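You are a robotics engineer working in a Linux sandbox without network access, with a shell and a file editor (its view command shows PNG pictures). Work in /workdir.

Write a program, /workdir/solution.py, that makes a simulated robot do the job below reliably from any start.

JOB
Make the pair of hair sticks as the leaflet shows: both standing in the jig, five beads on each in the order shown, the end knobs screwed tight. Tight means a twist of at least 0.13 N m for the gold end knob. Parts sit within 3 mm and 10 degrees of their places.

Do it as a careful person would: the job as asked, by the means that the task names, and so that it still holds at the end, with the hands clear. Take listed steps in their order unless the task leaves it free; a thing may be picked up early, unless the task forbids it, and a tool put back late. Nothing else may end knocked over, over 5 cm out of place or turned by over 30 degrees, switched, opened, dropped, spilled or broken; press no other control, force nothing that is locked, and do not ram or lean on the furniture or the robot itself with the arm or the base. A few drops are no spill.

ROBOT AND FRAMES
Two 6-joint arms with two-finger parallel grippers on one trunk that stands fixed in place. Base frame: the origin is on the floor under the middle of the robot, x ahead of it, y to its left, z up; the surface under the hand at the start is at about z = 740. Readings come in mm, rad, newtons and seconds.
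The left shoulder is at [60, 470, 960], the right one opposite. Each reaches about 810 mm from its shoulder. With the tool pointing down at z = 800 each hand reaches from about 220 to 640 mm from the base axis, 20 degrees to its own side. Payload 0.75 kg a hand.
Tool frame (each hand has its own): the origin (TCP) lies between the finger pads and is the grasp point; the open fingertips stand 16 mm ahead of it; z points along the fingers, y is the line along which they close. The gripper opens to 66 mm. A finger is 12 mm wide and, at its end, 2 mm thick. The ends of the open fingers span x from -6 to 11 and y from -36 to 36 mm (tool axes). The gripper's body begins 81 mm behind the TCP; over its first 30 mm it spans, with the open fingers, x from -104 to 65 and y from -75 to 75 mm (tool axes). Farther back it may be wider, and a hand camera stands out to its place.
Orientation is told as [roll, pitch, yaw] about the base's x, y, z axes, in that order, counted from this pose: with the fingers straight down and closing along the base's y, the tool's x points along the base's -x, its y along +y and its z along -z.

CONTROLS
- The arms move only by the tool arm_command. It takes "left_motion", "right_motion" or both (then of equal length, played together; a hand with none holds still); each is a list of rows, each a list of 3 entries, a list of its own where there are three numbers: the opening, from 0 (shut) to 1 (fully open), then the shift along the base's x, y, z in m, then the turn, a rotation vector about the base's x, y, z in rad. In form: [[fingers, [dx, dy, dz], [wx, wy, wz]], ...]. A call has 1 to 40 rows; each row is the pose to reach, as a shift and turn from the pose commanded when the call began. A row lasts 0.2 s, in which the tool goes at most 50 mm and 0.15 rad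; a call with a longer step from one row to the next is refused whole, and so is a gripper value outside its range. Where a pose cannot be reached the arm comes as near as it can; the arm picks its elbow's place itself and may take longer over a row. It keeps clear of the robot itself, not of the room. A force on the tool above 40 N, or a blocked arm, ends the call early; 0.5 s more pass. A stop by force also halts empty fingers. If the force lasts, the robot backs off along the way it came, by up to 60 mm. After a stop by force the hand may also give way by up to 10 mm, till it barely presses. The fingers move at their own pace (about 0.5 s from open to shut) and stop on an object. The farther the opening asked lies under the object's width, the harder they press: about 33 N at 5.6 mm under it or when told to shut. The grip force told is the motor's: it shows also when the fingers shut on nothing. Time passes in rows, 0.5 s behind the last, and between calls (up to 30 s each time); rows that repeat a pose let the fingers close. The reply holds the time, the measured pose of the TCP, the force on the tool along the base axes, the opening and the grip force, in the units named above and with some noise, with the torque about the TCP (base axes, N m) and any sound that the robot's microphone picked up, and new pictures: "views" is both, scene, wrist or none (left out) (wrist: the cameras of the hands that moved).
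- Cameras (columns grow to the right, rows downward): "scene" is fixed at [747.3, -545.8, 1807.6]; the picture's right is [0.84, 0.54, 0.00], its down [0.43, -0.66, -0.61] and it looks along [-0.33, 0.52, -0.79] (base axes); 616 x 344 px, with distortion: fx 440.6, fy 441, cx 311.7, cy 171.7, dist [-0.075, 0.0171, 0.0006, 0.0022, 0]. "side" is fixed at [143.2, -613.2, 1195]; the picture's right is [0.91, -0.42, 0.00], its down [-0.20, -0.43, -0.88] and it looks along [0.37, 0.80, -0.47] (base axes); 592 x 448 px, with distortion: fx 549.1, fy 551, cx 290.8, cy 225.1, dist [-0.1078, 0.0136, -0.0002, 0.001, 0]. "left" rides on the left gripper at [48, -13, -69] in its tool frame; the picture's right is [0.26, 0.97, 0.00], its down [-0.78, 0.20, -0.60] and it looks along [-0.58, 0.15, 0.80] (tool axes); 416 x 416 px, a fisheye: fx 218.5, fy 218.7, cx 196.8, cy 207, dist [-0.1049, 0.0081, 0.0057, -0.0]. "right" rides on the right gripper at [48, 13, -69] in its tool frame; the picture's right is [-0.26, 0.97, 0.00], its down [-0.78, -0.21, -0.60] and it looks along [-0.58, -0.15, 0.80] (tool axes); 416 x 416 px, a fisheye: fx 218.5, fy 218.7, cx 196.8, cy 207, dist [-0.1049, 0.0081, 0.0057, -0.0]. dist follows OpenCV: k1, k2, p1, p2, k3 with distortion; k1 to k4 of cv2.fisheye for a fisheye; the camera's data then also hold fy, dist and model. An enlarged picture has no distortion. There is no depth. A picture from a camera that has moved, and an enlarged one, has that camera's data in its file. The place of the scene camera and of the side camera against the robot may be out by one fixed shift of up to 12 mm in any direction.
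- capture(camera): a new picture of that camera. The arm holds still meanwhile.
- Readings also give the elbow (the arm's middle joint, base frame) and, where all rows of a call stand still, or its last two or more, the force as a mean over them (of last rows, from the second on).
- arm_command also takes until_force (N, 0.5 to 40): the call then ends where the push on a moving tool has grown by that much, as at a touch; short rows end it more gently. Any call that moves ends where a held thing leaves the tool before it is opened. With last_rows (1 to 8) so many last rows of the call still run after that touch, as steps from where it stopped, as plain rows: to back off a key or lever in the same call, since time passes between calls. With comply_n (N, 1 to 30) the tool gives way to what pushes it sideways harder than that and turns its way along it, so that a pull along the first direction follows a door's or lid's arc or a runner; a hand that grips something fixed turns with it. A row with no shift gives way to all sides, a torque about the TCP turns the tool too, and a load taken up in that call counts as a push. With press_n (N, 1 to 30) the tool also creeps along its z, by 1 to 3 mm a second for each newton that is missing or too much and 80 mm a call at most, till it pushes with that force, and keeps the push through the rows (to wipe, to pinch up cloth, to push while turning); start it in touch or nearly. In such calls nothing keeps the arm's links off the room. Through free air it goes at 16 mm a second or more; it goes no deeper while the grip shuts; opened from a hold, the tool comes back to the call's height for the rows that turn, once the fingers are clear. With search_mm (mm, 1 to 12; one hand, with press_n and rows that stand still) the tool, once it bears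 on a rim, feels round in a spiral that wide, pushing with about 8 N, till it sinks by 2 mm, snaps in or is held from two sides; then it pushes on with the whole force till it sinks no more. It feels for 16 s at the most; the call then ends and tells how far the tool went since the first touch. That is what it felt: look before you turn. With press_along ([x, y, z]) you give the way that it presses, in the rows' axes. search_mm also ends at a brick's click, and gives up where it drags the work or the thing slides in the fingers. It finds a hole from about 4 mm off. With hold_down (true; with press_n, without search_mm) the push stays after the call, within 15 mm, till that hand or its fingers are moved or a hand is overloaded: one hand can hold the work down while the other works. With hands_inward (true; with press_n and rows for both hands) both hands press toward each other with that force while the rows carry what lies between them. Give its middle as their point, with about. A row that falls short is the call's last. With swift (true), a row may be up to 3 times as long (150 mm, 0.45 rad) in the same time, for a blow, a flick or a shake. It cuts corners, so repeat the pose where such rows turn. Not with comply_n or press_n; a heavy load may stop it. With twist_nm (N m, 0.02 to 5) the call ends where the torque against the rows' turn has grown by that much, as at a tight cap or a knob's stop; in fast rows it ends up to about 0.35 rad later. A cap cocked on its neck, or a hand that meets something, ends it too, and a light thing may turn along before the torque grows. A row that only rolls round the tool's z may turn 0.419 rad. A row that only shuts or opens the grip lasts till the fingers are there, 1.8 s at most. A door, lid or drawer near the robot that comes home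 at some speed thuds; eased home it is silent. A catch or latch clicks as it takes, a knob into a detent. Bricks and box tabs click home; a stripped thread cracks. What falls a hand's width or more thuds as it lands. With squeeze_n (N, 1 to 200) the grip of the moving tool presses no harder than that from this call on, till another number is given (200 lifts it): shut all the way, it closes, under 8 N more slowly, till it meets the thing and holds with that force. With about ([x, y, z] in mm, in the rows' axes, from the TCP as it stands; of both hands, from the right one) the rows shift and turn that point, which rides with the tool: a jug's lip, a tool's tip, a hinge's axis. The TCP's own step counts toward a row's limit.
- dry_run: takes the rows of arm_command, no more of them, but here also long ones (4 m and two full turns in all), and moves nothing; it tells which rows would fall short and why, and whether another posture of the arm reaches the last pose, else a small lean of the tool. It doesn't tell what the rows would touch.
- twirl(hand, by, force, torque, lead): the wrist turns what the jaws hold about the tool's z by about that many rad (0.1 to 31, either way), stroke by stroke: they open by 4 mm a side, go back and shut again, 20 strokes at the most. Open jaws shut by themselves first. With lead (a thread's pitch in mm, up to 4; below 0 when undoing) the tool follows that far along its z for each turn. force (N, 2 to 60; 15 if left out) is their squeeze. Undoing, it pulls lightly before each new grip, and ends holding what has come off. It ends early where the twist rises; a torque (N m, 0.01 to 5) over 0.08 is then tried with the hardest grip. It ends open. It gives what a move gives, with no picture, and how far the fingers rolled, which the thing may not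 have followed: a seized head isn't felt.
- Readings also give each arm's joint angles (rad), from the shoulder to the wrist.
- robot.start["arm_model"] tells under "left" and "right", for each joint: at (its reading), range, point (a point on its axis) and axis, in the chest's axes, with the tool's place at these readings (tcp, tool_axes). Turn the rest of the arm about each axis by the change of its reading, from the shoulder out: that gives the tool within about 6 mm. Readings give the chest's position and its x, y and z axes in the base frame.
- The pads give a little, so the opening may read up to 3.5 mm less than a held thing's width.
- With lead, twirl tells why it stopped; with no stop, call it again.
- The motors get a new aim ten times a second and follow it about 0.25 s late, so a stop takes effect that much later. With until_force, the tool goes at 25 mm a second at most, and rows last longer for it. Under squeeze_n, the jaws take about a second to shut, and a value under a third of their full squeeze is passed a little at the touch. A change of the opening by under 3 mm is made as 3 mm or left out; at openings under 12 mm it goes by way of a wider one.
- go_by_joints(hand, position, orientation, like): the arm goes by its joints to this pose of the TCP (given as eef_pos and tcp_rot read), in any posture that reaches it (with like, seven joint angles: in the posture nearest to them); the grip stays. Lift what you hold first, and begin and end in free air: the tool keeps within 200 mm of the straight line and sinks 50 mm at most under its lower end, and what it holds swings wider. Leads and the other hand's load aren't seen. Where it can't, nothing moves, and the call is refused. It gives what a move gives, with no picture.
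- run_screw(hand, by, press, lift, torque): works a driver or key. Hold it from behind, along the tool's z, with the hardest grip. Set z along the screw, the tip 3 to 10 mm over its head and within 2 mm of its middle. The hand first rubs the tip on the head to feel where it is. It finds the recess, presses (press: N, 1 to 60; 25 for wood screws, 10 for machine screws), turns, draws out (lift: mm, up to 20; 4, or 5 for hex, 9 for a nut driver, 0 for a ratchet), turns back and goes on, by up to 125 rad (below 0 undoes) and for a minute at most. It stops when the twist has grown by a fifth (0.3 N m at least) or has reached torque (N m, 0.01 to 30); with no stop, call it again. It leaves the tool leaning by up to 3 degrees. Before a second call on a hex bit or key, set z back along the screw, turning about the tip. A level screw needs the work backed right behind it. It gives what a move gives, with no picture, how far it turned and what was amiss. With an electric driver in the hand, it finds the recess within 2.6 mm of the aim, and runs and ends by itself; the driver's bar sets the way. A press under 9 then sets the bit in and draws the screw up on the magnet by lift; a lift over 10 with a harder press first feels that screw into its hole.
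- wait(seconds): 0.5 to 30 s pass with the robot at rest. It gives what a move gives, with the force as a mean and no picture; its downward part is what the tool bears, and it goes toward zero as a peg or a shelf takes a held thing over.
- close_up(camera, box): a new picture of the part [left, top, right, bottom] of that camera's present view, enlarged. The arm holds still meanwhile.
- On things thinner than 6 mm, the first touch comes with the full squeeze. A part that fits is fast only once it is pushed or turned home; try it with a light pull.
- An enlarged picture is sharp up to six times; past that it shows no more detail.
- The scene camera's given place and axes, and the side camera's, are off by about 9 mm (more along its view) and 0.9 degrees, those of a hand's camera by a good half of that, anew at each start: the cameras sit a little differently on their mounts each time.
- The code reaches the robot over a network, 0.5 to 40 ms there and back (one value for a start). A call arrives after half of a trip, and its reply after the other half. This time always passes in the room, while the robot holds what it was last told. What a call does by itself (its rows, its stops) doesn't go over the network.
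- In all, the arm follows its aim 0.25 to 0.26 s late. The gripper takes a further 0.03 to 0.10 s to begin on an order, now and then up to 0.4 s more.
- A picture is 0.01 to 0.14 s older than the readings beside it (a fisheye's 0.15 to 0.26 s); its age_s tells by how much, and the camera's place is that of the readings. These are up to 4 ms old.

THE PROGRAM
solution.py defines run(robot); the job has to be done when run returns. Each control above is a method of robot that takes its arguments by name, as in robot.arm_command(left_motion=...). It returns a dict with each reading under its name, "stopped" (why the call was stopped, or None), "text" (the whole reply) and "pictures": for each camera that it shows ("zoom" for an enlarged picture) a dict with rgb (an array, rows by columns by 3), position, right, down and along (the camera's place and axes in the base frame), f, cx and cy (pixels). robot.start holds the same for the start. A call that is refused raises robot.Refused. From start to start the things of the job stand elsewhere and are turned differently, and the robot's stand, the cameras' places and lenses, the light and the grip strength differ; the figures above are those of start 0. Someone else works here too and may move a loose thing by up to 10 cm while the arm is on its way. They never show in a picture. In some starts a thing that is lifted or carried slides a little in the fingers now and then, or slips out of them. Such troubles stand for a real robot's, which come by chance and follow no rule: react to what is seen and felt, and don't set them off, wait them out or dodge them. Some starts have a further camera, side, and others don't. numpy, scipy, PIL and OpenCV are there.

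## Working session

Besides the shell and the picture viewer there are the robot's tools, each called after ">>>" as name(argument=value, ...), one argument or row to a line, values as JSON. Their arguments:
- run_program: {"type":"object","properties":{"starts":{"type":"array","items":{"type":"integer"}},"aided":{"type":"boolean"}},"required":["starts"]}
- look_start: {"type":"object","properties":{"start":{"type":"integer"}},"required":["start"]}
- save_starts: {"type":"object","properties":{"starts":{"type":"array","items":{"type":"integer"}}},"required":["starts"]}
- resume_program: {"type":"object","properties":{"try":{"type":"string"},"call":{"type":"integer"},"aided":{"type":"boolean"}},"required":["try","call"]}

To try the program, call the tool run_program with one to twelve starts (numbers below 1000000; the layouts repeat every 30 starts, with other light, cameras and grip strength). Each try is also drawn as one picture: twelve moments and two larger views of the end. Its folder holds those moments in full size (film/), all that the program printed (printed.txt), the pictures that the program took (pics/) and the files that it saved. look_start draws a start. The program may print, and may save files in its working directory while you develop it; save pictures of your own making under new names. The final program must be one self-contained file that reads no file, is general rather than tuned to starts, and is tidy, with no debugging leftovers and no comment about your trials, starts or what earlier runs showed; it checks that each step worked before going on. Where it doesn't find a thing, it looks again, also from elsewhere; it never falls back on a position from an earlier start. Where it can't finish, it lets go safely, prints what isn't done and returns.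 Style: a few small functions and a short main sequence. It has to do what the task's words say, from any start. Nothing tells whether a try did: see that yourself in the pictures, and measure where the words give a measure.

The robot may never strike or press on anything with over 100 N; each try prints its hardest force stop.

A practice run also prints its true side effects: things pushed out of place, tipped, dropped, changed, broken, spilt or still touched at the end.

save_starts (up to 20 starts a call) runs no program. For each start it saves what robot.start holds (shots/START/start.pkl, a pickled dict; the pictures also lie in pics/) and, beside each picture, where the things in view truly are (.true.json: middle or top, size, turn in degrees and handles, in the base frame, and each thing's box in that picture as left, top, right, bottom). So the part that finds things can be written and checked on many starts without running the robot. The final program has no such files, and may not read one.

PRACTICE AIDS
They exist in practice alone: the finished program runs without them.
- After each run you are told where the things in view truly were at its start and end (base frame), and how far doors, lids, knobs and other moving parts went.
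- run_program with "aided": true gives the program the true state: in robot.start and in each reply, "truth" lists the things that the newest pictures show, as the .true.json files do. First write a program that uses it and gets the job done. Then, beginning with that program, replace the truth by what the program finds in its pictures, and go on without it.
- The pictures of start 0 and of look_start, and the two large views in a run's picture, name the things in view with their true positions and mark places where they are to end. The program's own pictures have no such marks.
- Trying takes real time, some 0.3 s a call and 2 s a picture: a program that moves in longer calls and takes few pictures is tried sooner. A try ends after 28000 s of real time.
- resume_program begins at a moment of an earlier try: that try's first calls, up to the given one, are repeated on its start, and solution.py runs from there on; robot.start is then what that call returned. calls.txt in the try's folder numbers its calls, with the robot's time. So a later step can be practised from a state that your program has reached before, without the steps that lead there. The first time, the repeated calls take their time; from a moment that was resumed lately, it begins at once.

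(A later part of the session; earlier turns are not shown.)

```bash
cd /workdir; ls; ls dev tmp runs; wc -l dev/core.py dev/vision.py dev/job.py dev/dbg.py; cat dev/mk.sh; cat dev/core.py
```

```text
dev
pics
runs
shots
solution.py
start0
tmp
dev:
calib_data.py
core.py
dbg.py
dims.py
e1.py
e10.py
e11.py
e12.py
e13.py
e14.py
e15.py
e16.py
e17.py
e18.py
e19.py
e2.py
e20.py
e21.py
e22.py
e23.py
e24.py
e25.py
e26.py
e27.py
e3.py
e4.py
e5.py
e6.py
e7.py
e8.py
e9.py
job.py
job_old.py
job_v2.py
lib0.py
mk.sh
starts.py
vision.py

runs:
002_start1
004_start3
005_start0
006_start0
007_start1
007_start2
008_start0
008_start1
009_start3
010_start3
011_start3
012_start0
012_start8
013_start3
014_start3
015_start0
015_start13
015_start4
016_start0
017_start0
018_start0
019_start0
020_start0
021_start0
022_start0
023_start0
024_start0
025_start0
026_start0
027_start0
028_start0
029_start0
030_start0
031_start0
032_start0
033_start0
034_start0
035_start0
036_start0
037_start0
038_start0
039_start0
040_start0

tmp:
a.py
b.py
ba.py
ba2.py
logv.py
m.png
m2.png
mont.py
ov.py
ov0.png
ov1.png
ov2.png
ov3.png
pairs.pkl
pre.py
t1.py
t10.py
t2.py
t3.py
t4.py
t5.py
t6.py
t7.py
t8.py
t9.py
v1.py
v2.py
v3.py
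v4.py
v5.py
v6.py
v7.py
v8.py
v9.py
  453 dev/core.py
  190 dev/vision.py
  788 dev/job.py
   77 dev/dbg.py
 1508 total
#!/bin/bash
cd /workdir; cat dev/core.py dev/vision.py $(ls dev/job.py 2>/dev/null) dev/dbg.py dev/$1.py > solution.py; python3 -c "import ast;ast.parse(open('/workdir/solution.py').read())"
import itertools
from collections import namedtuple

import cv2
import numpy as np
from scipy.optimize import least_squares
from scipy.spatial.transform import Rotation

# Lengths are in mm and angles in rad, in the base frame unless said otherwise.
X, Y, Z = np.eye(3)
TABLE = 740.0
FINGERTIP = 16.0            # from the TCP to the ends of the fingers
FULL_OPENING = 66.0
WRIST_REACH = 601.0         # from the shoulder to the wrist, with the elbow still bent a little
FIELD_OF_VIEW = 1.08         # from the axis of a hand camera to the rim of its picture
FRICTION = np.array([2.2, 4.0, 7.5, 2.7, 4.0, 3.3]) / 1000   # how far each joint trails its aim
SHOULDER_FRICTION, SHOULDER_DROOP = 33e-6, 58e-6             # for each mm that the hand is held out
# Boxes round the fingers (three, which widen with the opening), their rail, the camera, the bracket and the wrist.
HAND = np.array([[(-10, -8, 0), (10, 8, 16)], [(-19, -20, -22), (19, 20, 0)], [(-28, -30, -75), (28, 30, -22)],
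                 [(-32, -78, -100), (32, 78, -73)], [(20, -28, -95), (66, 28, -62)],
                 [(-112, -26, -138), (-30, 26, -90)], [(-45, -45, -230), (45, 45, -98)]], float)
FINGERS = np.array([[-Y, Y]] * 3 + [[0 * Y, 0 * Y]] * 4)
BOX_GRID = np.array(list(itertools.product(np.linspace(0, 1, 5), repeat=3)))[:, None]
SHELF = np.array([126.0, 0.0, -112.0])      # from a shoulder to the upper front edge of the shelf that bears the arms
TRIM_STEP = np.repeat([4.0, 0.02], 3)


class Trouble(Exception):
    """A step has not worked."""


# ---------------------------------------------------------------- geometry

def unit(v):
    v = np.asarray(v, float)
    return v / np.linalg.norm(v, axis=-1, keepdims=True)


def length(v):
    return float(np.linalg.norm(v))


def turn(vector):
    return cv2.Rodrigues(np.asarray(vector, float))[0]


def turn_between(start, end):
    return Rotation.from_matrix(end @ start.T).as_rotvec()


def aligning(start, end):
    """The least turn that takes one direction to another."""
    return Rotation.align_vectors([end], [start])[0].as_matrix()


def between(start, end, step, angle):
    """Evenly spaced poses from one pose to another, the first left out."""
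    shift, swing = end[0] - start[0], turn_between(start[1], end[1])
    count = int(max(length(shift) / step, length(swing) / angle)) + 1
    return [(start[0] + shift * share, turn(swing * share) @ start[1]) for share in np.arange(1, count + 1) / count]


def nearest_rotation(matrix):
    u, _, vt = np.linalg.svd(matrix)
    return u @ vt


def level(heading):
    return np.array([np.cos(heading), np.sin(heading), 0.0])


def wrapped(angle):
    return (angle + np.pi) % (2 * np.pi) - np.pi


def heading_of(v):
    return float(np.arctan2(v[1], v[0]))


def attitude(heading, lean=0.0):
    """Tool axes with the fingers down, leaning towards the heading, and the camera behind them."""
    return turn(Z * heading) @ turn(-Y * lean) @ np.diag([-1.0, 1.0, -1.0])


class View:
    """A picture, with the true places of its camera and of the tool that carries it."""

    def __init__(self, picture, tool, mount):
        self.picture, self.rgb, self.tool = picture, picture["rgb"], tool
        self.origin, self.axes = tool[0] + tool[1] @ mount[0], tool[1] @ mount[1]
        self.focal = np.array([picture["f"], picture.get("fy", picture["f"])])
        self.middle = np.array([picture["cx"], picture["cy"]])
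        self.fisheye = picture["dist"] if picture.get("model") == "fisheye" else None

    def bend(self, angle):
        return 1 + sum(k * angle ** (2 * i + 2) for i, k in enumerate(self.fisheye))

    def project(self, points):
        local = (np.asarray(points, float) - self.origin) @ self.axes
        across, along = local[..., :2], local[..., 2:]
        if self.fisheye is None:
            return across / np.maximum(along, 1e-3) * self.focal + self.middle
        radius = np.linalg.norm(across, axis=-1, keepdims=True) + 1e-9
        angle = np.minimum(np.arctan2(radius, along), 1.7)
        return across / radius * angle * self.bend(angle) * self.focal + self.middle

    def rays(self, pixels):
        across = (np.asarray(pixels, float) - self.middle) / self.focal
        radius = np.linalg.norm(across, axis=-1, keepdims=True) + 1e-9
        angle = np.arctan(radius)
        if self.fisheye is not None:
            for _ in range(20):
                angle = radius / self.bend(angle)
        return np.concatenate([across / radius * np.sin(angle), np.cos(angle)], -1) @ self.axes.T

    def scale(self, point):
        """Pixels to the mm at a point."""
        return np.linalg.norm(self.project(point + np.eye(3)) - self.project(point), 2)

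    def shows(self, points, margin=0):
        pixels = self.project(points)
        inside = np.all((pixels > margin) & (pixels < np.array(self.rgb.shape[1::-1]) - 1 - margin), axis=-1)
        return inside & (unit(points - self.origin) @ self.axes[:, 2] > np.cos(FIELD_OF_VIEW))

    def at_height(self, pixels, z):
        rays = self.rays(pixels)
        return self.origin + rays * (z - self.origin[2]) / rays[..., 2:]

    def to_tool(self, points):
        return (points - self.tool[0]) @ self.tool[1]

    def from_tool(self, points):
        return self.tool[0] + points @ self.tool[1].T


def triangulate(sights):
    """The point nearest to the rays of all (view, pixel) pairs."""
    across = [np.eye(3) - np.outer(ray, ray) for ray in (view.rays(pixel) for view, pixel in sights)]
    point = np.linalg.solve(sum(across), sum(a @ view.origin for a, (view, _) in zip(across, sights)))
    if max(length(a @ unit(point - view.origin)) for a, (view, _) in zip(across, sights)) > 0.012:
        raise Trouble("the pictures do not agree")
    return point


# ---------------------------------------------------------------- arms

class Arm:
    """One arm, moved in true poses: the offsets and the friction of its joints are allowed for."""

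    JOINTS = [0, 1, 3, 4, 5, 6]

    def __init__(self, robot, side):
        self.robot, self.side = robot, side
        start, model = robot.start, robot.start["arm_model"][side]
        chest, origin = np.array(start["chest axes"]).T, np.array(start["chest position"])
        self.zero, self.limits, points, axes = (
            np.array(model[key])[self.JOINTS] for key in ("at", "range", "point", "axis"))
        self.points, self.axes = origin + points @ chest.T, unit(axes @ chest.T)
        self.home = origin + chest @ model["tcp"], nearest_rotation(chest @ np.array(model["tool_axes"]).T)
        self.shoulder = self.points[1]
        self.hand_length = length(self.home[0] - self.points[4])
        self.offsets = np.zeros(6)      # true joint angles less the readings
        self.trim = np.zeros(6)         # shift and turn that the aim needs beyond friction and droop
        self.shift = np.zeros(3)        # from the arm's own reckoning to the frame that both arms share
        self.lens = start["pictures"][side]
        self.camera_shift = np.zeros(3)
        self.take(start)
        self.aim = self.aim_for(self.joints, 0.6 * np.eye(6)[1])
        self.opening, self.taken_at = self.width, None
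        position, axes = self.forward(self.joints)
        self.told_mount = self.mount = (
            (self.lens["position"] - position) @ axes, axes.T @ self.camera_axes(self.lens))

    def take(self, reply):
        """Notes a reply; the coarse joint readings are refined by the tool's reading."""
        self.reply = reply
        rough = np.array(reply[self.side + "_joint angles"])[self.JOINTS]
        position, axes, jacobian, _ = self.chain(rough)
        read = Rotation.from_euler("xyz", reply[self.side + "_tcp_rot"]).as_matrix() @ attitude(0)
        miss = np.r_[reply[self.side + "_eef_pos"] + self.shift - position, turn_between(axes, read)]
        weights = np.repeat([0.005, 0.4], 3)
        self.joints = rough + np.linalg.lstsq(np.vstack([jacobian * weights[:, None], np.eye(6)]),
                                              np.r_[miss * weights, np.zeros(6)], rcond=None)[0]
        self.width = reply[self.side + "_gripper_width"]
        self.force = np.array(reply[self.side + "_wrist_force"])
        return reply

    def chain(self, joints):
        """The tool's position and axes, its Jacobian, and a point on each joint."""
        rotation, shift, axes, points = np.eye(3), self.shift, [], []
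        for axis, point, angle in zip(self.axes, self.points, joints - self.zero):
            axes.append(rotation @ axis)
            points.append(rotation @ point + shift)
            step = turn(axis * angle)
            rotation, shift = rotation @ step, shift + rotation @ (point - step @ point)
        position = rotation @ self.home[0] + shift
        return position, rotation @ self.home[1], np.c_[np.cross(axes, position - points), axes].T, points

    def forward(self, joints):
        return self.chain(joints)[:2]

    def inverse(self, position, rotation, near):
        joints = np.array(near, float)
        for _ in range(60):
            at, axes, jacobian, _ = self.chain(joints)
            step = np.linalg.lstsq(jacobian, np.r_[position - at, turn_between(axes, rotation)], rcond=None)[0]
            joints += step * min(1.0, 0.2 / (abs(step).max() + 1e-12))
            if abs(step).max() < 1e-6:
                return joints
        raise Trouble(f"the {self.side} arm cannot reach {np.round(position)}")

    @property
    def pose(self):
        return self.forward(self.joints + self.offsets)

    @property
    def position(self):
        return self.pose[0]

    @property
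    def rotation(self):
        return self.pose[1]

    def displace(self, shift):
        self.shift, self.aim = self.shift + shift, (self.aim[0] + shift, self.aim[1])

    def heading_to(self, point):
        return heading_of(point - self.shoulder)

    def reaches(self, position, rotation, margin=0.0):
        wrist = position - self.hand_length * rotation[:, 2]
        return 200 < length(wrist - self.shoulder) < WRIST_REACH - margin

    def aim_for(self, joints, ways):
        """The pose to command so that joints that turn these ways come to these readings."""
        position, axes = self.forward(joints)
        lever = length((position - 120 * axes[:, 2] - self.shoulder)[:2])
        lead = ways * FRICTION
        lead[1] += lever * (ways[1] * SHOULDER_FRICTION - SHOULDER_DROOP)
        position, axes = self.forward(joints + lead)
        return position + self.trim[:3], turn(self.trim[3:]) @ axes

    def send(self, aims, **options):
        """Plays one row for each aim, and more where a step would be too long."""
        steps = []
        for aim in aims:
            steps += between(steps[-1] if steps else self.aim, aim, 45.0, 0.14)
        for first in range(0, len(steps), 40):
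            rows = [[min(1.0, self.opening / FULL_OPENING), ((position - self.aim[0]) / 1000).tolist(),
                     turn_between(self.aim[1], axes).tolist()] for position, axes in steps[first:first + 40]]
            self.take(self.robot.arm_command(**{self.side + "_motion": rows}, **options))
            self.aim = steps[first:first + 40][-1]
            if self.reply["stopped"] or "out of reach" in self.reply["text"]:
                self.aim = self.aim_for(self.joints, np.zeros(6))
                if "torque" in str(self.reply["stopped"]):
                    return
                raise Trouble(f"the {self.side} arm was stopped: {self.reply['stopped'] or 'out of reach'}")

    def follow(self, path, learn=0.5, **options):
        """Leads the joints along a path of true angles, then eases off so that they stay there."""
        path, aims, ways = np.array(path) - self.offsets, [], np.zeros(6)
        for last, joints in zip([self.joints, *path], path):
            ways = np.clip(ways + (joints - last) / 0.001, -1, 1)
            aims.append(self.aim_for(joints, ways))
        self.send(aims + [aims[-1]] * 2 + [self.aim_for(path[-1], np.zeros(6))] * 3, **options)
        (wanted, wanted_axes), (position, axes) = self.forward(path[-1]), self.forward(self.joints)
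        self.trim += learn * np.clip(np.r_[wanted - position, turn_between(axes, wanted_axes)],
                                     -TRIM_STEP, TRIM_STEP)

    def route(self, poses, step):
        """Joint angles along straight lines from here through the poses."""
        path = [self.joints + self.offsets]
        for start, end in zip([self.pose, *poses], poses):
            for position, axes in between(start, end, step, min(0.12, step / 100)):
                path.append(self.inverse(position, axes, path[-1]))
        if not self.within_limits(np.array(path[1:])):
            raise Trouble(f"the way of the {self.side} arm passes a joint's stop")
        return path[1:]

    def posture(self, position, rotation):
        """The joint angles for a pose, with the elbow up and the wrist bent; None if there are none."""
        if not self.reaches(position, rotation, 10.0):
            return None
        outward = self.heading_to(position)
        roll = wrapped(heading_of(rotation[:, 1]) - np.pi / 2 - outward)
        try:
            joints = self.inverse(position, rotation, [-outward, 0.4, 1.6, 0, 1.1, roll])
            if joints[4] < 0:
                joints = self.inverse(position, rotation, joints * [1, 1, 1, 1, -1, 1] + [0, 0, 0, np.pi, 0, np.pi])
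        except Trouble:
            return None
        joints = wrapped(joints)
        return joints if joints[4] > 0.2 and abs(joints[3]) < 2.0 and self.within_limits(joints) else None

    def within_limits(self, joints):
        return bool(np.all((self.limits[:, 0] + 0.08 < joints) & (joints < self.limits[:, 1] - 0.08)))

    def clearance(self, joints, opening, obstacles):
        """The least distance from the hand and the forearm to the shelf and to some balls (x, y, z, radius)."""
        position, axes, _, (_, _, elbow, _, wrist, _) = self.chain(joints)
        local = (obstacles[:, :3] - position) @ axes
        boxes = HAND + FINGERS * opening / 2
        gaps = np.linalg.norm(local[:, None] - np.clip(local[:, None], boxes[:, 0], boxes[:, 1]), axis=-1).min(axis=1)
        share = np.clip((obstacles[:, :3] - wrist) @ (elbow - wrist) / length(elbow - wrist) ** 2, 0, 1)
        forearm = np.linalg.norm(obstacles[:, :3] - wrist - share[:, None] * (elbow - wrist), axis=1) - 45
        hand = position + (boxes[:, 0] + BOX_GRID * (boxes[:, 1] - boxes[:, 0])) @ axes.T
        shelf = (hand - self.shoulder - SHELF)[..., ::2].max(axis=-1).min()
        return float(np.min(np.minimum(gaps, forearm) - obstacles[:, 3], initial=shelf))

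    def travel(self, position, rotation, obstacles):
        """Goes to a pose in free air by the joints, over or in front of the obstacles where they are in the way."""
        here = self.joints + self.offsets
        needed = min(12.0, self.clearance(here, self.width, obstacles) - 1)
        for height, back in itertools.product((TABLE + 65, TABLE + 160, TABLE + 245), (0, 90, 180)):
            ends = [(np.r_[place[:2], max(place[2], height)], axes) for place, axes in (self.pose, (position, rotation))]
            vias = [ends[0], *((place - back * X, axes) for place, axes in ends), ends[1], (position, rotation)]
            stops = [here] + [joints for joints in (self.posture(*via) for via in vias) if joints is not None]
            path = np.vstack([np.linspace(a, b, int(abs(b - a).max() / 0.06 + 1.9))[1:] for a, b in zip(stops, stops[1:])]
                             + [stops[-1]])
            if length(self.forward(path[-1])[0] - position) < 1 and all(
                    self.clearance(joints, max(self.width, self.opening), obstacles) > needed and
                    self.forward(joints)[0][2] > min(self.position[2], position[2], TABLE + 65) - 8 for joints in path):
                return self.follow(path)
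        raise Trouble(f"the {self.side} arm finds no free way to {np.round(position)}")

    def move(self, *poses, step=30.0, **options):
        self.follow(self.route(poses, step), **options)

    def approach(self, position, rotation, within=0.7, run_up=12 * Z, tries=5):
        """Comes to a pose from a little way off, over again until it lies on the line of the run-up."""
        for attempt in range(tries):
            self.move((position + run_up, rotation), learn=0.0)
            self.move((position, rotation), step=3.0, learn=1 / (1.3 + attempt))
            miss = self.position - position
            if length(np.cross(miss, unit(run_up))) < within and abs(miss @ unit(run_up)) < 2.5 * within:
                return

    def grip(self, opening, **options):
        self.opening = max(0.0, opening)
        self.send([self.aim] * 3, **options)

    @staticmethod
    def camera_axes(picture):
        return nearest_rotation(np.array([picture["right"], picture["down"], picture["along"]]).T)

    def joints_in(self, picture, near):
        """The joint readings that a picture was taken with."""
        axes = self.camera_axes(picture) @ self.told_mount[1].T
        return self.inverse(picture["position"] + self.shift - self.camera_shift - axes @ self.told_mount[0], axes, near)

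    def view_of(self, picture, joints):
        return View(picture, self.forward(joints + self.offsets), self.mount)

    def look(self):
        picture = self.robot.capture(camera=self.side)["pictures"][self.side]
        return self.view_of(picture, self.joints_in(picture, self.joints))

    def look_closely(self, point, radius):
        """An enlarged picture of what lies within the radius of a point."""
        wide = self.view_of(self.lens, self.joints)
        middle = wide.project(point)
        half = max(12.0, radius / length(point - wide.origin) * wide.focal[0])
        size = np.array(wide.rgb.shape[1::-1])
        low = np.clip(middle - half, 0, size - 2 * half)
        picture = self.robot.close_up(camera=self.side, box=[int(v) for v in (*low, *(low + 2 * half))])["pictures"]["zoom"]
        return self.view_of(picture, self.joints_in(picture, self.joints))


# ---------------------------------------------------------------- calibration

def steady_picture(views):
    """What all views of a hand camera share: the dark fingers on a light ground."""
    return np.percentile([cv2.cvtColor(view.rgb, cv2.COLOR_RGB2GRAY) for view in views], 85, axis=0)


def matched_rays(views, facing):
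    """Rows (view, view, ray, ray) for features seen twice, found in pictures redrawn to face one way."""
    steady = steady_picture(views)
    scenery = cv2.erode(np.uint8(steady > 0.5 * np.percentile(steady, 80)), np.ones((9, 9)))
    grid = np.stack([*np.meshgrid(*[np.arange(-450, 450) / 360] * 2), np.ones((900, 900))], -1) @ facing.T
    sift, features = cv2.SIFT_create(2000, contrastThreshold=0.015, enable_precise_upscale=True), []
    for view in views:
        pixels = view.project(view.origin + grid).astype(np.float32)
        grey = cv2.remap(cv2.cvtColor(view.rgb, cv2.COLOR_RGB2GRAY), pixels, None, cv2.INTER_CUBIC)
        points = sift.detect(grey, cv2.remap(scenery, pixels, None, cv2.INTER_NEAREST))
        points = list({point.pt: point for point in points}.values())
        for point in points:
            point.angle = 0.0
        if len(points) > 10:
            points, looks = sift.compute(grey, points)
            rays = unit([[(p.pt[0] - 450) / 360, (p.pt[1] - 450) / 360, 1] for p in points])
            features.append((views.index(view), rays @ facing.T @ view.axes, looks))
    return [(i, j, *rays_i[best.queryIdx], *rays_j[best.trainIdx])
            for (i, rays_i, looks_i), (j, rays_j, looks_j) in itertools.combinations(features, 2)
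            for best, second in cv2.BFMatcher().knnMatch(looks_i, looks_j, k=2)
            if best.distance < 0.7 * second.distance]


def fit_offsets(arm, shots):
    """Fits the joints' offsets and the camera's mount so that all shots (picture, joints) agree."""
    views = [arm.view_of(*shot) for shot in shots]
    pairs = np.reshape(matched_rays(views, attitude(0)) + matched_rays(views, attitude(0, 1.2)), (-1, 8))
    pairs = pairs[np.sum(pairs[:, 2:5] * pairs[:, 5:], axis=1) < np.cos(0.02)]
    first, second = pairs[:, :2].astype(int).T
    spread = np.r_[1e-4, 0.002, 0.002, 0.06, 0.06, 0.06, [5.0] * 3, [0.008] * 3]

    def gaps(values):
        values = values * spread
        arm.offsets = values[:6]
        arm.mount = arm.told_mount[0] + values[6:9], turn(values[9:]) @ arm.told_mount[1]
        views = [arm.view_of(*shot) for shot in shots]
        origins, axes = np.array([v.origin for v in views]), np.array([v.axes for v in views])
        a = np.einsum("nij,nj->ni", axes[first], pairs[:, 2:5])
        b = np.einsum("nij,nj->ni", axes[second], pairs[:, 5:])
        base = unit(origins[second] - origins[first])
        return np.sum(np.cross(a, b) * base, 1) / np.sqrt(np.sum(np.cross(a, base) ** 2 + np.cross(b, base) ** 2, 1))

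    def misfit(values, scale):
        misses = gaps(values) / scale
        return np.r_[np.sign(misses) * np.sqrt(np.log1p(misses ** 2)), 4 * values]

    values = np.zeros(12)
    for scale in (0.02, 0.005, 0.0015):
        values = least_squares(misfit, values, args=(scale,), max_nfev=25).x
    return int(np.sum(abs(gaps(values)) < 0.002))


def survey(arm):
    """Takes a picture at each station; returns the shots (picture, joints)."""
    pictures, joints = [], []
    for pose in stations(arm):
        arm.move(pose)
        pictures.append(arm.look().picture)
        joints.append(arm.joints)
    poses = [arm.forward(j) for j in joints]
    fit = np.linalg.lstsq(np.vstack([np.c_[axes, np.eye(3)] for _, axes in poses]),
                          np.hstack([p["position"] - at for p, (at, _) in zip(pictures, poses)]), rcond=None)[0]
    arm.told_mount = arm.mount = (
        fit[:3], nearest_rotation(sum(axes.T @ arm.camera_axes(p) for p, (_, axes) in zip(pictures, poses))))
    arm.camera_shift = fit[3:]
    return [(picture, arm.joints_in(picture, near)) for picture, near in zip(pictures, joints)]


def stations(arm):
    """Poses high over the table, turned and tilted every way, on the arm's own side."""
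    side = np.sign(arm.shoulder[1])
    table = [(330, 330, 950, 0.0, 0.0, 0.0), (400, 380, 900, -0.7, 0.1, 0.3), (430, 300, 900, -1.4, -0.2, 0.0),
             (330, 260, 910, -0.9, 0.5, -0.3), (420, 220, 920, 0.5, 0.1, 0.35), (380, 150, 900, 0.0, 0.6, 0.0),
             (440, 90, 950, -0.6, 0.3, 0.0), (350, 80, 930, -1.5, 0.0, 0.25), (350, 90, 900, -0.7, 0.5, 0.2),
             (330, 130, 970, -0.3, -0.3, -0.2), (400, 130, 900, 0.4, 0.0, 0.0), (300, 200, 900, 0.1, 0.2, -0.35),
             (420, 200, 980, -0.4, 0.6, 0.3), (370, 250, 930, -0.5, 0.0, 0.0)]
    return [(np.array([x, side * y, z]), attitude(side * heading, lean) @ turn(X * side * roll))
            for x, y, z, heading, lean, roll in table]
```

```bash
cd /workdir; cat dev/vision.py
```

```text
# ---------------------------------------------------------------- outlines

def lathe(profile, sides=36):
    """Points on a body of revolution about z, from its (height, radius) pairs."""
    return np.array([radius * level(angle) + height * Z for height, radius in profile
                     for angle in np.arange(sides) * 2 * np.pi / sides])


def slab(profile):
    """The corners of a body with oblong sections along z, from its (height, thickness, width) triples."""
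    return np.array([(x * thickness / 2, y * width / 2, height)
                     for height, thickness, width in profile for x in (-1, 1) for y in (-1, 1)])


def outline(view, parts):
    """Points on the outline of some convex parts, and its outward normals in the picture."""
    facing = aligning(Z, sum(unit(part - view.origin).mean(0) for part in parts))

    def flat(points):
        local = (points - view.origin) @ facing
        return np.float32(local[:, :2] / local[:, 2:] * view.focal[0])

    hulls = [cv2.convexHull(flat(part), returnPoints=False)[:, 0] for part in parts]
    rings = [part[np.r_[hull, hull[0]]] for part, hull in zip(parts, hulls)]
    points, normals = [], []
    for ring in rings:
        run = np.r_[0, np.cumsum(np.linalg.norm(np.diff(unit(ring - view.origin), axis=0), axis=1))] * view.focal[0]
        rim, next_to = (np.column_stack([np.interp(np.arange(0.5, run[-1], 3.0) - back, run, ring[:, k])
                                         for k in range(3)]) for back in (0.0, 0.3))
        free = view.shows(rim, 4)
        for other in rings:
            if other is not ring:
                contour = flat(other)
                free[free] = [cv2.pointPolygonTest(contour, p, True) < -1 for p in flat(rim[free]).tolist()]
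        points.append(rim[free])
        normals.append(unit(view.project(rim[free]) - view.project(next_to[free])) @ [[0, -1], [1, 0]])
    return np.vstack(points), np.vstack(normals)


def colours(rgb):
    """The logarithms of brightness, of red to green and of blue to green."""
    red, green, blue = np.moveaxis(np.log(np.float32(rgb) + 20), -1, 0)
    return np.stack([(red + green + blue) / 3, red - green, blue - green], axis=-1)


def slopes(view, blur):
    """The gradients of a picture's colours, as an array (row, column, channel, xy)."""
    layers = colours(cv2.GaussianBlur(np.float32(view.rgb), (0, 0), blur))
    return np.stack(np.gradient(layers, axis=(1, 0)), axis=-1) * blur


def edge_strength(across, tint):
    """How much the colour changes outwards: in any way, or by losing the given tint."""
    return np.linalg.norm(across * (0.75, 1, 1), axis=-1) if tint is None else np.maximum(0, -across @ tint)


def likely_shifts(view, pixels, normals, reach, tint):
    """The shifts in pixels, within reach, at which an outline agrees with the picture's edges, the best first."""
    field = slopes(view, 3.0)
    field = field / (np.linalg.norm(field, axis=(2, 3), keepdims=True) + (0.012 if tint is None else 0.08))
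    field = np.pad(field, [(reach, reach), (reach, reach), (0, 0), (0, 0)])
    score = sum(edge_strength(field[row:row + 2 * reach + 1:2, column:column + 2 * reach + 1:2] @ normal, tint)
                ** (2 if tint is None else 1) for (column, row), normal in zip(np.rint(pixels).astype(int), normals))
    return [np.array(at[::-1]) * 2 - reach for at in peaks(score, -1.0, 5)]


def nearest_edges(field, pixels, normals, reach, tint):
    """How far along each normal the clearest edge lies, and how clear it is (0 to 1)."""
    steps = np.arange(-2 * reach, 2 * reach + 0.1, 0.25)
    places = np.float32(pixels[:, None] + steps[:, None] * normals[:, None])
    strength = edge_strength(sum(cv2.remap(field[..., k].copy(), places, None, cv2.INTER_CUBIC)
                                 * normals[:, None, None, k] for k in range(2)), tint)
    edges = strength * (strength >= np.roll(strength, 1, 1)) * (strength >= np.roll(strength, -1, 1))
    edges[:, [0, -1]] = 0
    clear = edges / (edges + 0.02)
    best = np.argmax(clear * np.exp(-0.5 * (steps / reach) ** 2), axis=1)
    return np.column_stack([steps[best], clear[np.arange(len(best)), best]])


def fit_outline(view, parts, pose, reach, spread, tilt=0.0, within=np.inf, tint=None, marks=(), tries=1):
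    """Fits convex parts to a picture's edges, from a guess at their pose that may be reach mm off.

    spread (mm along x, y, z) and tilt (rad about them) say how firmly the guess is held; only the
    outline within so many mm of the parts' origin counts. Returns the pose and the share found.
    """
    def placed(values):
        return pose[0] + values[:3] * spread, turn(values[3:] * tilt) @ pose[1]

    def rim(values, group):
        position, axes = placed(values)
        points, normals = outline(view, [position + part @ axes.T for part in group])
        near = np.linalg.norm(points - position, axis=1) < within
        return (points[near] - position) @ axes, view.project(points[near]), normals[near]

    def misses(values, own, pixels, normals, gaps):
        position, axes = placed(values)
        return np.sum((view.project(position + own @ axes.T) - pixels) * normals, axis=1) - gaps

    def drawn(values, edges, weights, soft):
        return least_squares(lambda v: np.r_[weights * soft * np.arctan(misses(v, *edges) / soft) / 3, v], values).x

    def refined(values):
        for search in (max(5.0, 0.8 * scale), max(3.0, 0.4 * scale), 3.0, 2.0):
            rims = [(rim(values, parts), tint)] + [(rim(values, [mark]), None) for mark in marks]
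            if min(len(own) for (own, _, _), _ in rims) < 4:
                return pose, 0.0
            gaps, clear = np.vstack([nearest_edges(field, *points[1:], search, shade) for points, shade in rims]).T
            edges = *map(np.vstack, zip(*(points for points, _ in rims))), gaps
            values = drawn(values, edges, clear, search / 2)
        return placed(values), float(np.mean((abs(misses(values, *edges)) < 1 + 0.1 * scale) & (clear > 0.25)))

    field, scale, first = slopes(view, 1.2), view.scale(pose[0]), rim(np.zeros(6), parts)
    if len(first[0]) < 4:
        return pose, 0.0
    return max((refined(drawn(np.zeros(6), (*first, first[2] @ shift), 1.0, 50.0))
                for shift in likely_shifts(view, *first[1:], int(reach * scale), tint)[:tries]), key=lambda fit: fit[1])


# ---------------------------------------------------------------- maps

MAP_STEP = 1.5
MAP = np.stack(np.meshgrid(np.arange(120, 760, MAP_STEP), np.arange(-480, 600, MAP_STEP), [0.0], indexing="ij"),
               axis=-1)[:, :, 0]


def plan_of(view, height):
    """The colours of a picture, redrawn as a map of the plane at that height; dark where it shows nothing."""
    points = MAP + height * Z
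    seen = view.shows(points) & (unit(view.origin - points)[..., 2] > 0.55)
    return colours(cv2.remap(view.rgb, np.float32(view.project(points)), None, cv2.INTER_LINEAR) * seen[..., None])


def mean_around(plan, radius):
    steps = np.arange(-int(radius / MAP_STEP), int(radius / MAP_STEP) + 1) * MAP_STEP
    disc = np.float32(np.hypot(*np.meshgrid(steps, steps)) <= radius)
    return cv2.filter2D(plan, -1, disc / disc.sum())


def shifted(plan, offset):
    """The map as it is at that offset from each place."""
    return np.roll(plan, -np.rint(offset[:2] / MAP_STEP).astype(int), (0, 1))


def peaks(score, least, window=15):
    """The indices of a map's peaks, highest first."""
    tops = np.argwhere((score >= cv2.dilate(score, np.ones((window, window)))) & (score > least))
    return sorted(map(tuple, tops), key=lambda at: -score[at])


def spots(view, height, radius, least=0.08):
    """(place, colour, colour around it) of the patches that differ from their ground on every side, clearest first."""
    plan = plan_of(view, height)
    inside, near = mean_around(plan, 0.75 * radius), mean_around(plan, 0.4 * radius)
    around = np.array([shifted(near, (radius + 7) * level(angle)) for angle in np.arange(12) * np.pi / 6])
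    ground = np.median(around, axis=0)
    away = (inside - ground) / (np.linalg.norm(inside - ground, axis=-1, keepdims=True) + 1e-3)
    contrast = mean_around(np.sum((inside - around) * away, axis=-1).min(axis=0), 0.4 * radius)
    return [(MAP[at] + height * Z, inside[at], ground[at]) for at in peaks(contrast, least)]


def has_hue(colour, hue, leeway):
    """Whether a colour has about this hue; the hue None stands for white or grey."""
    if hue is None:
        return length(colour[1:]) < 0.5 * leeway
    return length(colour[1:]) > 0.2 and unit(colour[1:]) @ level(hue)[:2] > np.cos(leeway)


def colour_at(view, place, radius):
    """The usual colour within the radius of a place."""
    size = max(3, int(1.4 * radius * view.scale(place)))
    patch = cv2.getRectSubPix(view.rgb, (size, size), tuple(view.project(place)))
    return np.median(colours(patch), axis=(0, 1))


def spill(view, parts, colour):
    """The share of a thin band outside some parts' outline that is nearer to their colour than to the ground's."""
    points, normals = outline(view, parts)
    if len(points) == 0:
        return 1.0
    pixels = view.project(points) + np.array([1.0, 7.0])[:, None, None] * view.scale(points[0]) * normals
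    band, ground = colours(cv2.remap(view.rgb, np.float32(pixels), None, cv2.INTER_LINEAR, borderMode=cv2.BORDER_REPLICATE))
    to_thing, to_ground = (np.linalg.norm((band - other) * (0.3, 1, 1), axis=1) for other in (colour, np.median(ground, axis=0)))
    return float(np.mean(to_thing < 1.5 * to_ground))


def tint_of(hue):
    """Weights on the colours that set a thing of this hue off from grey, from wood and from shadows."""
    return None if hue is None else np.r_[0.1, level(hue)[:2]]
```

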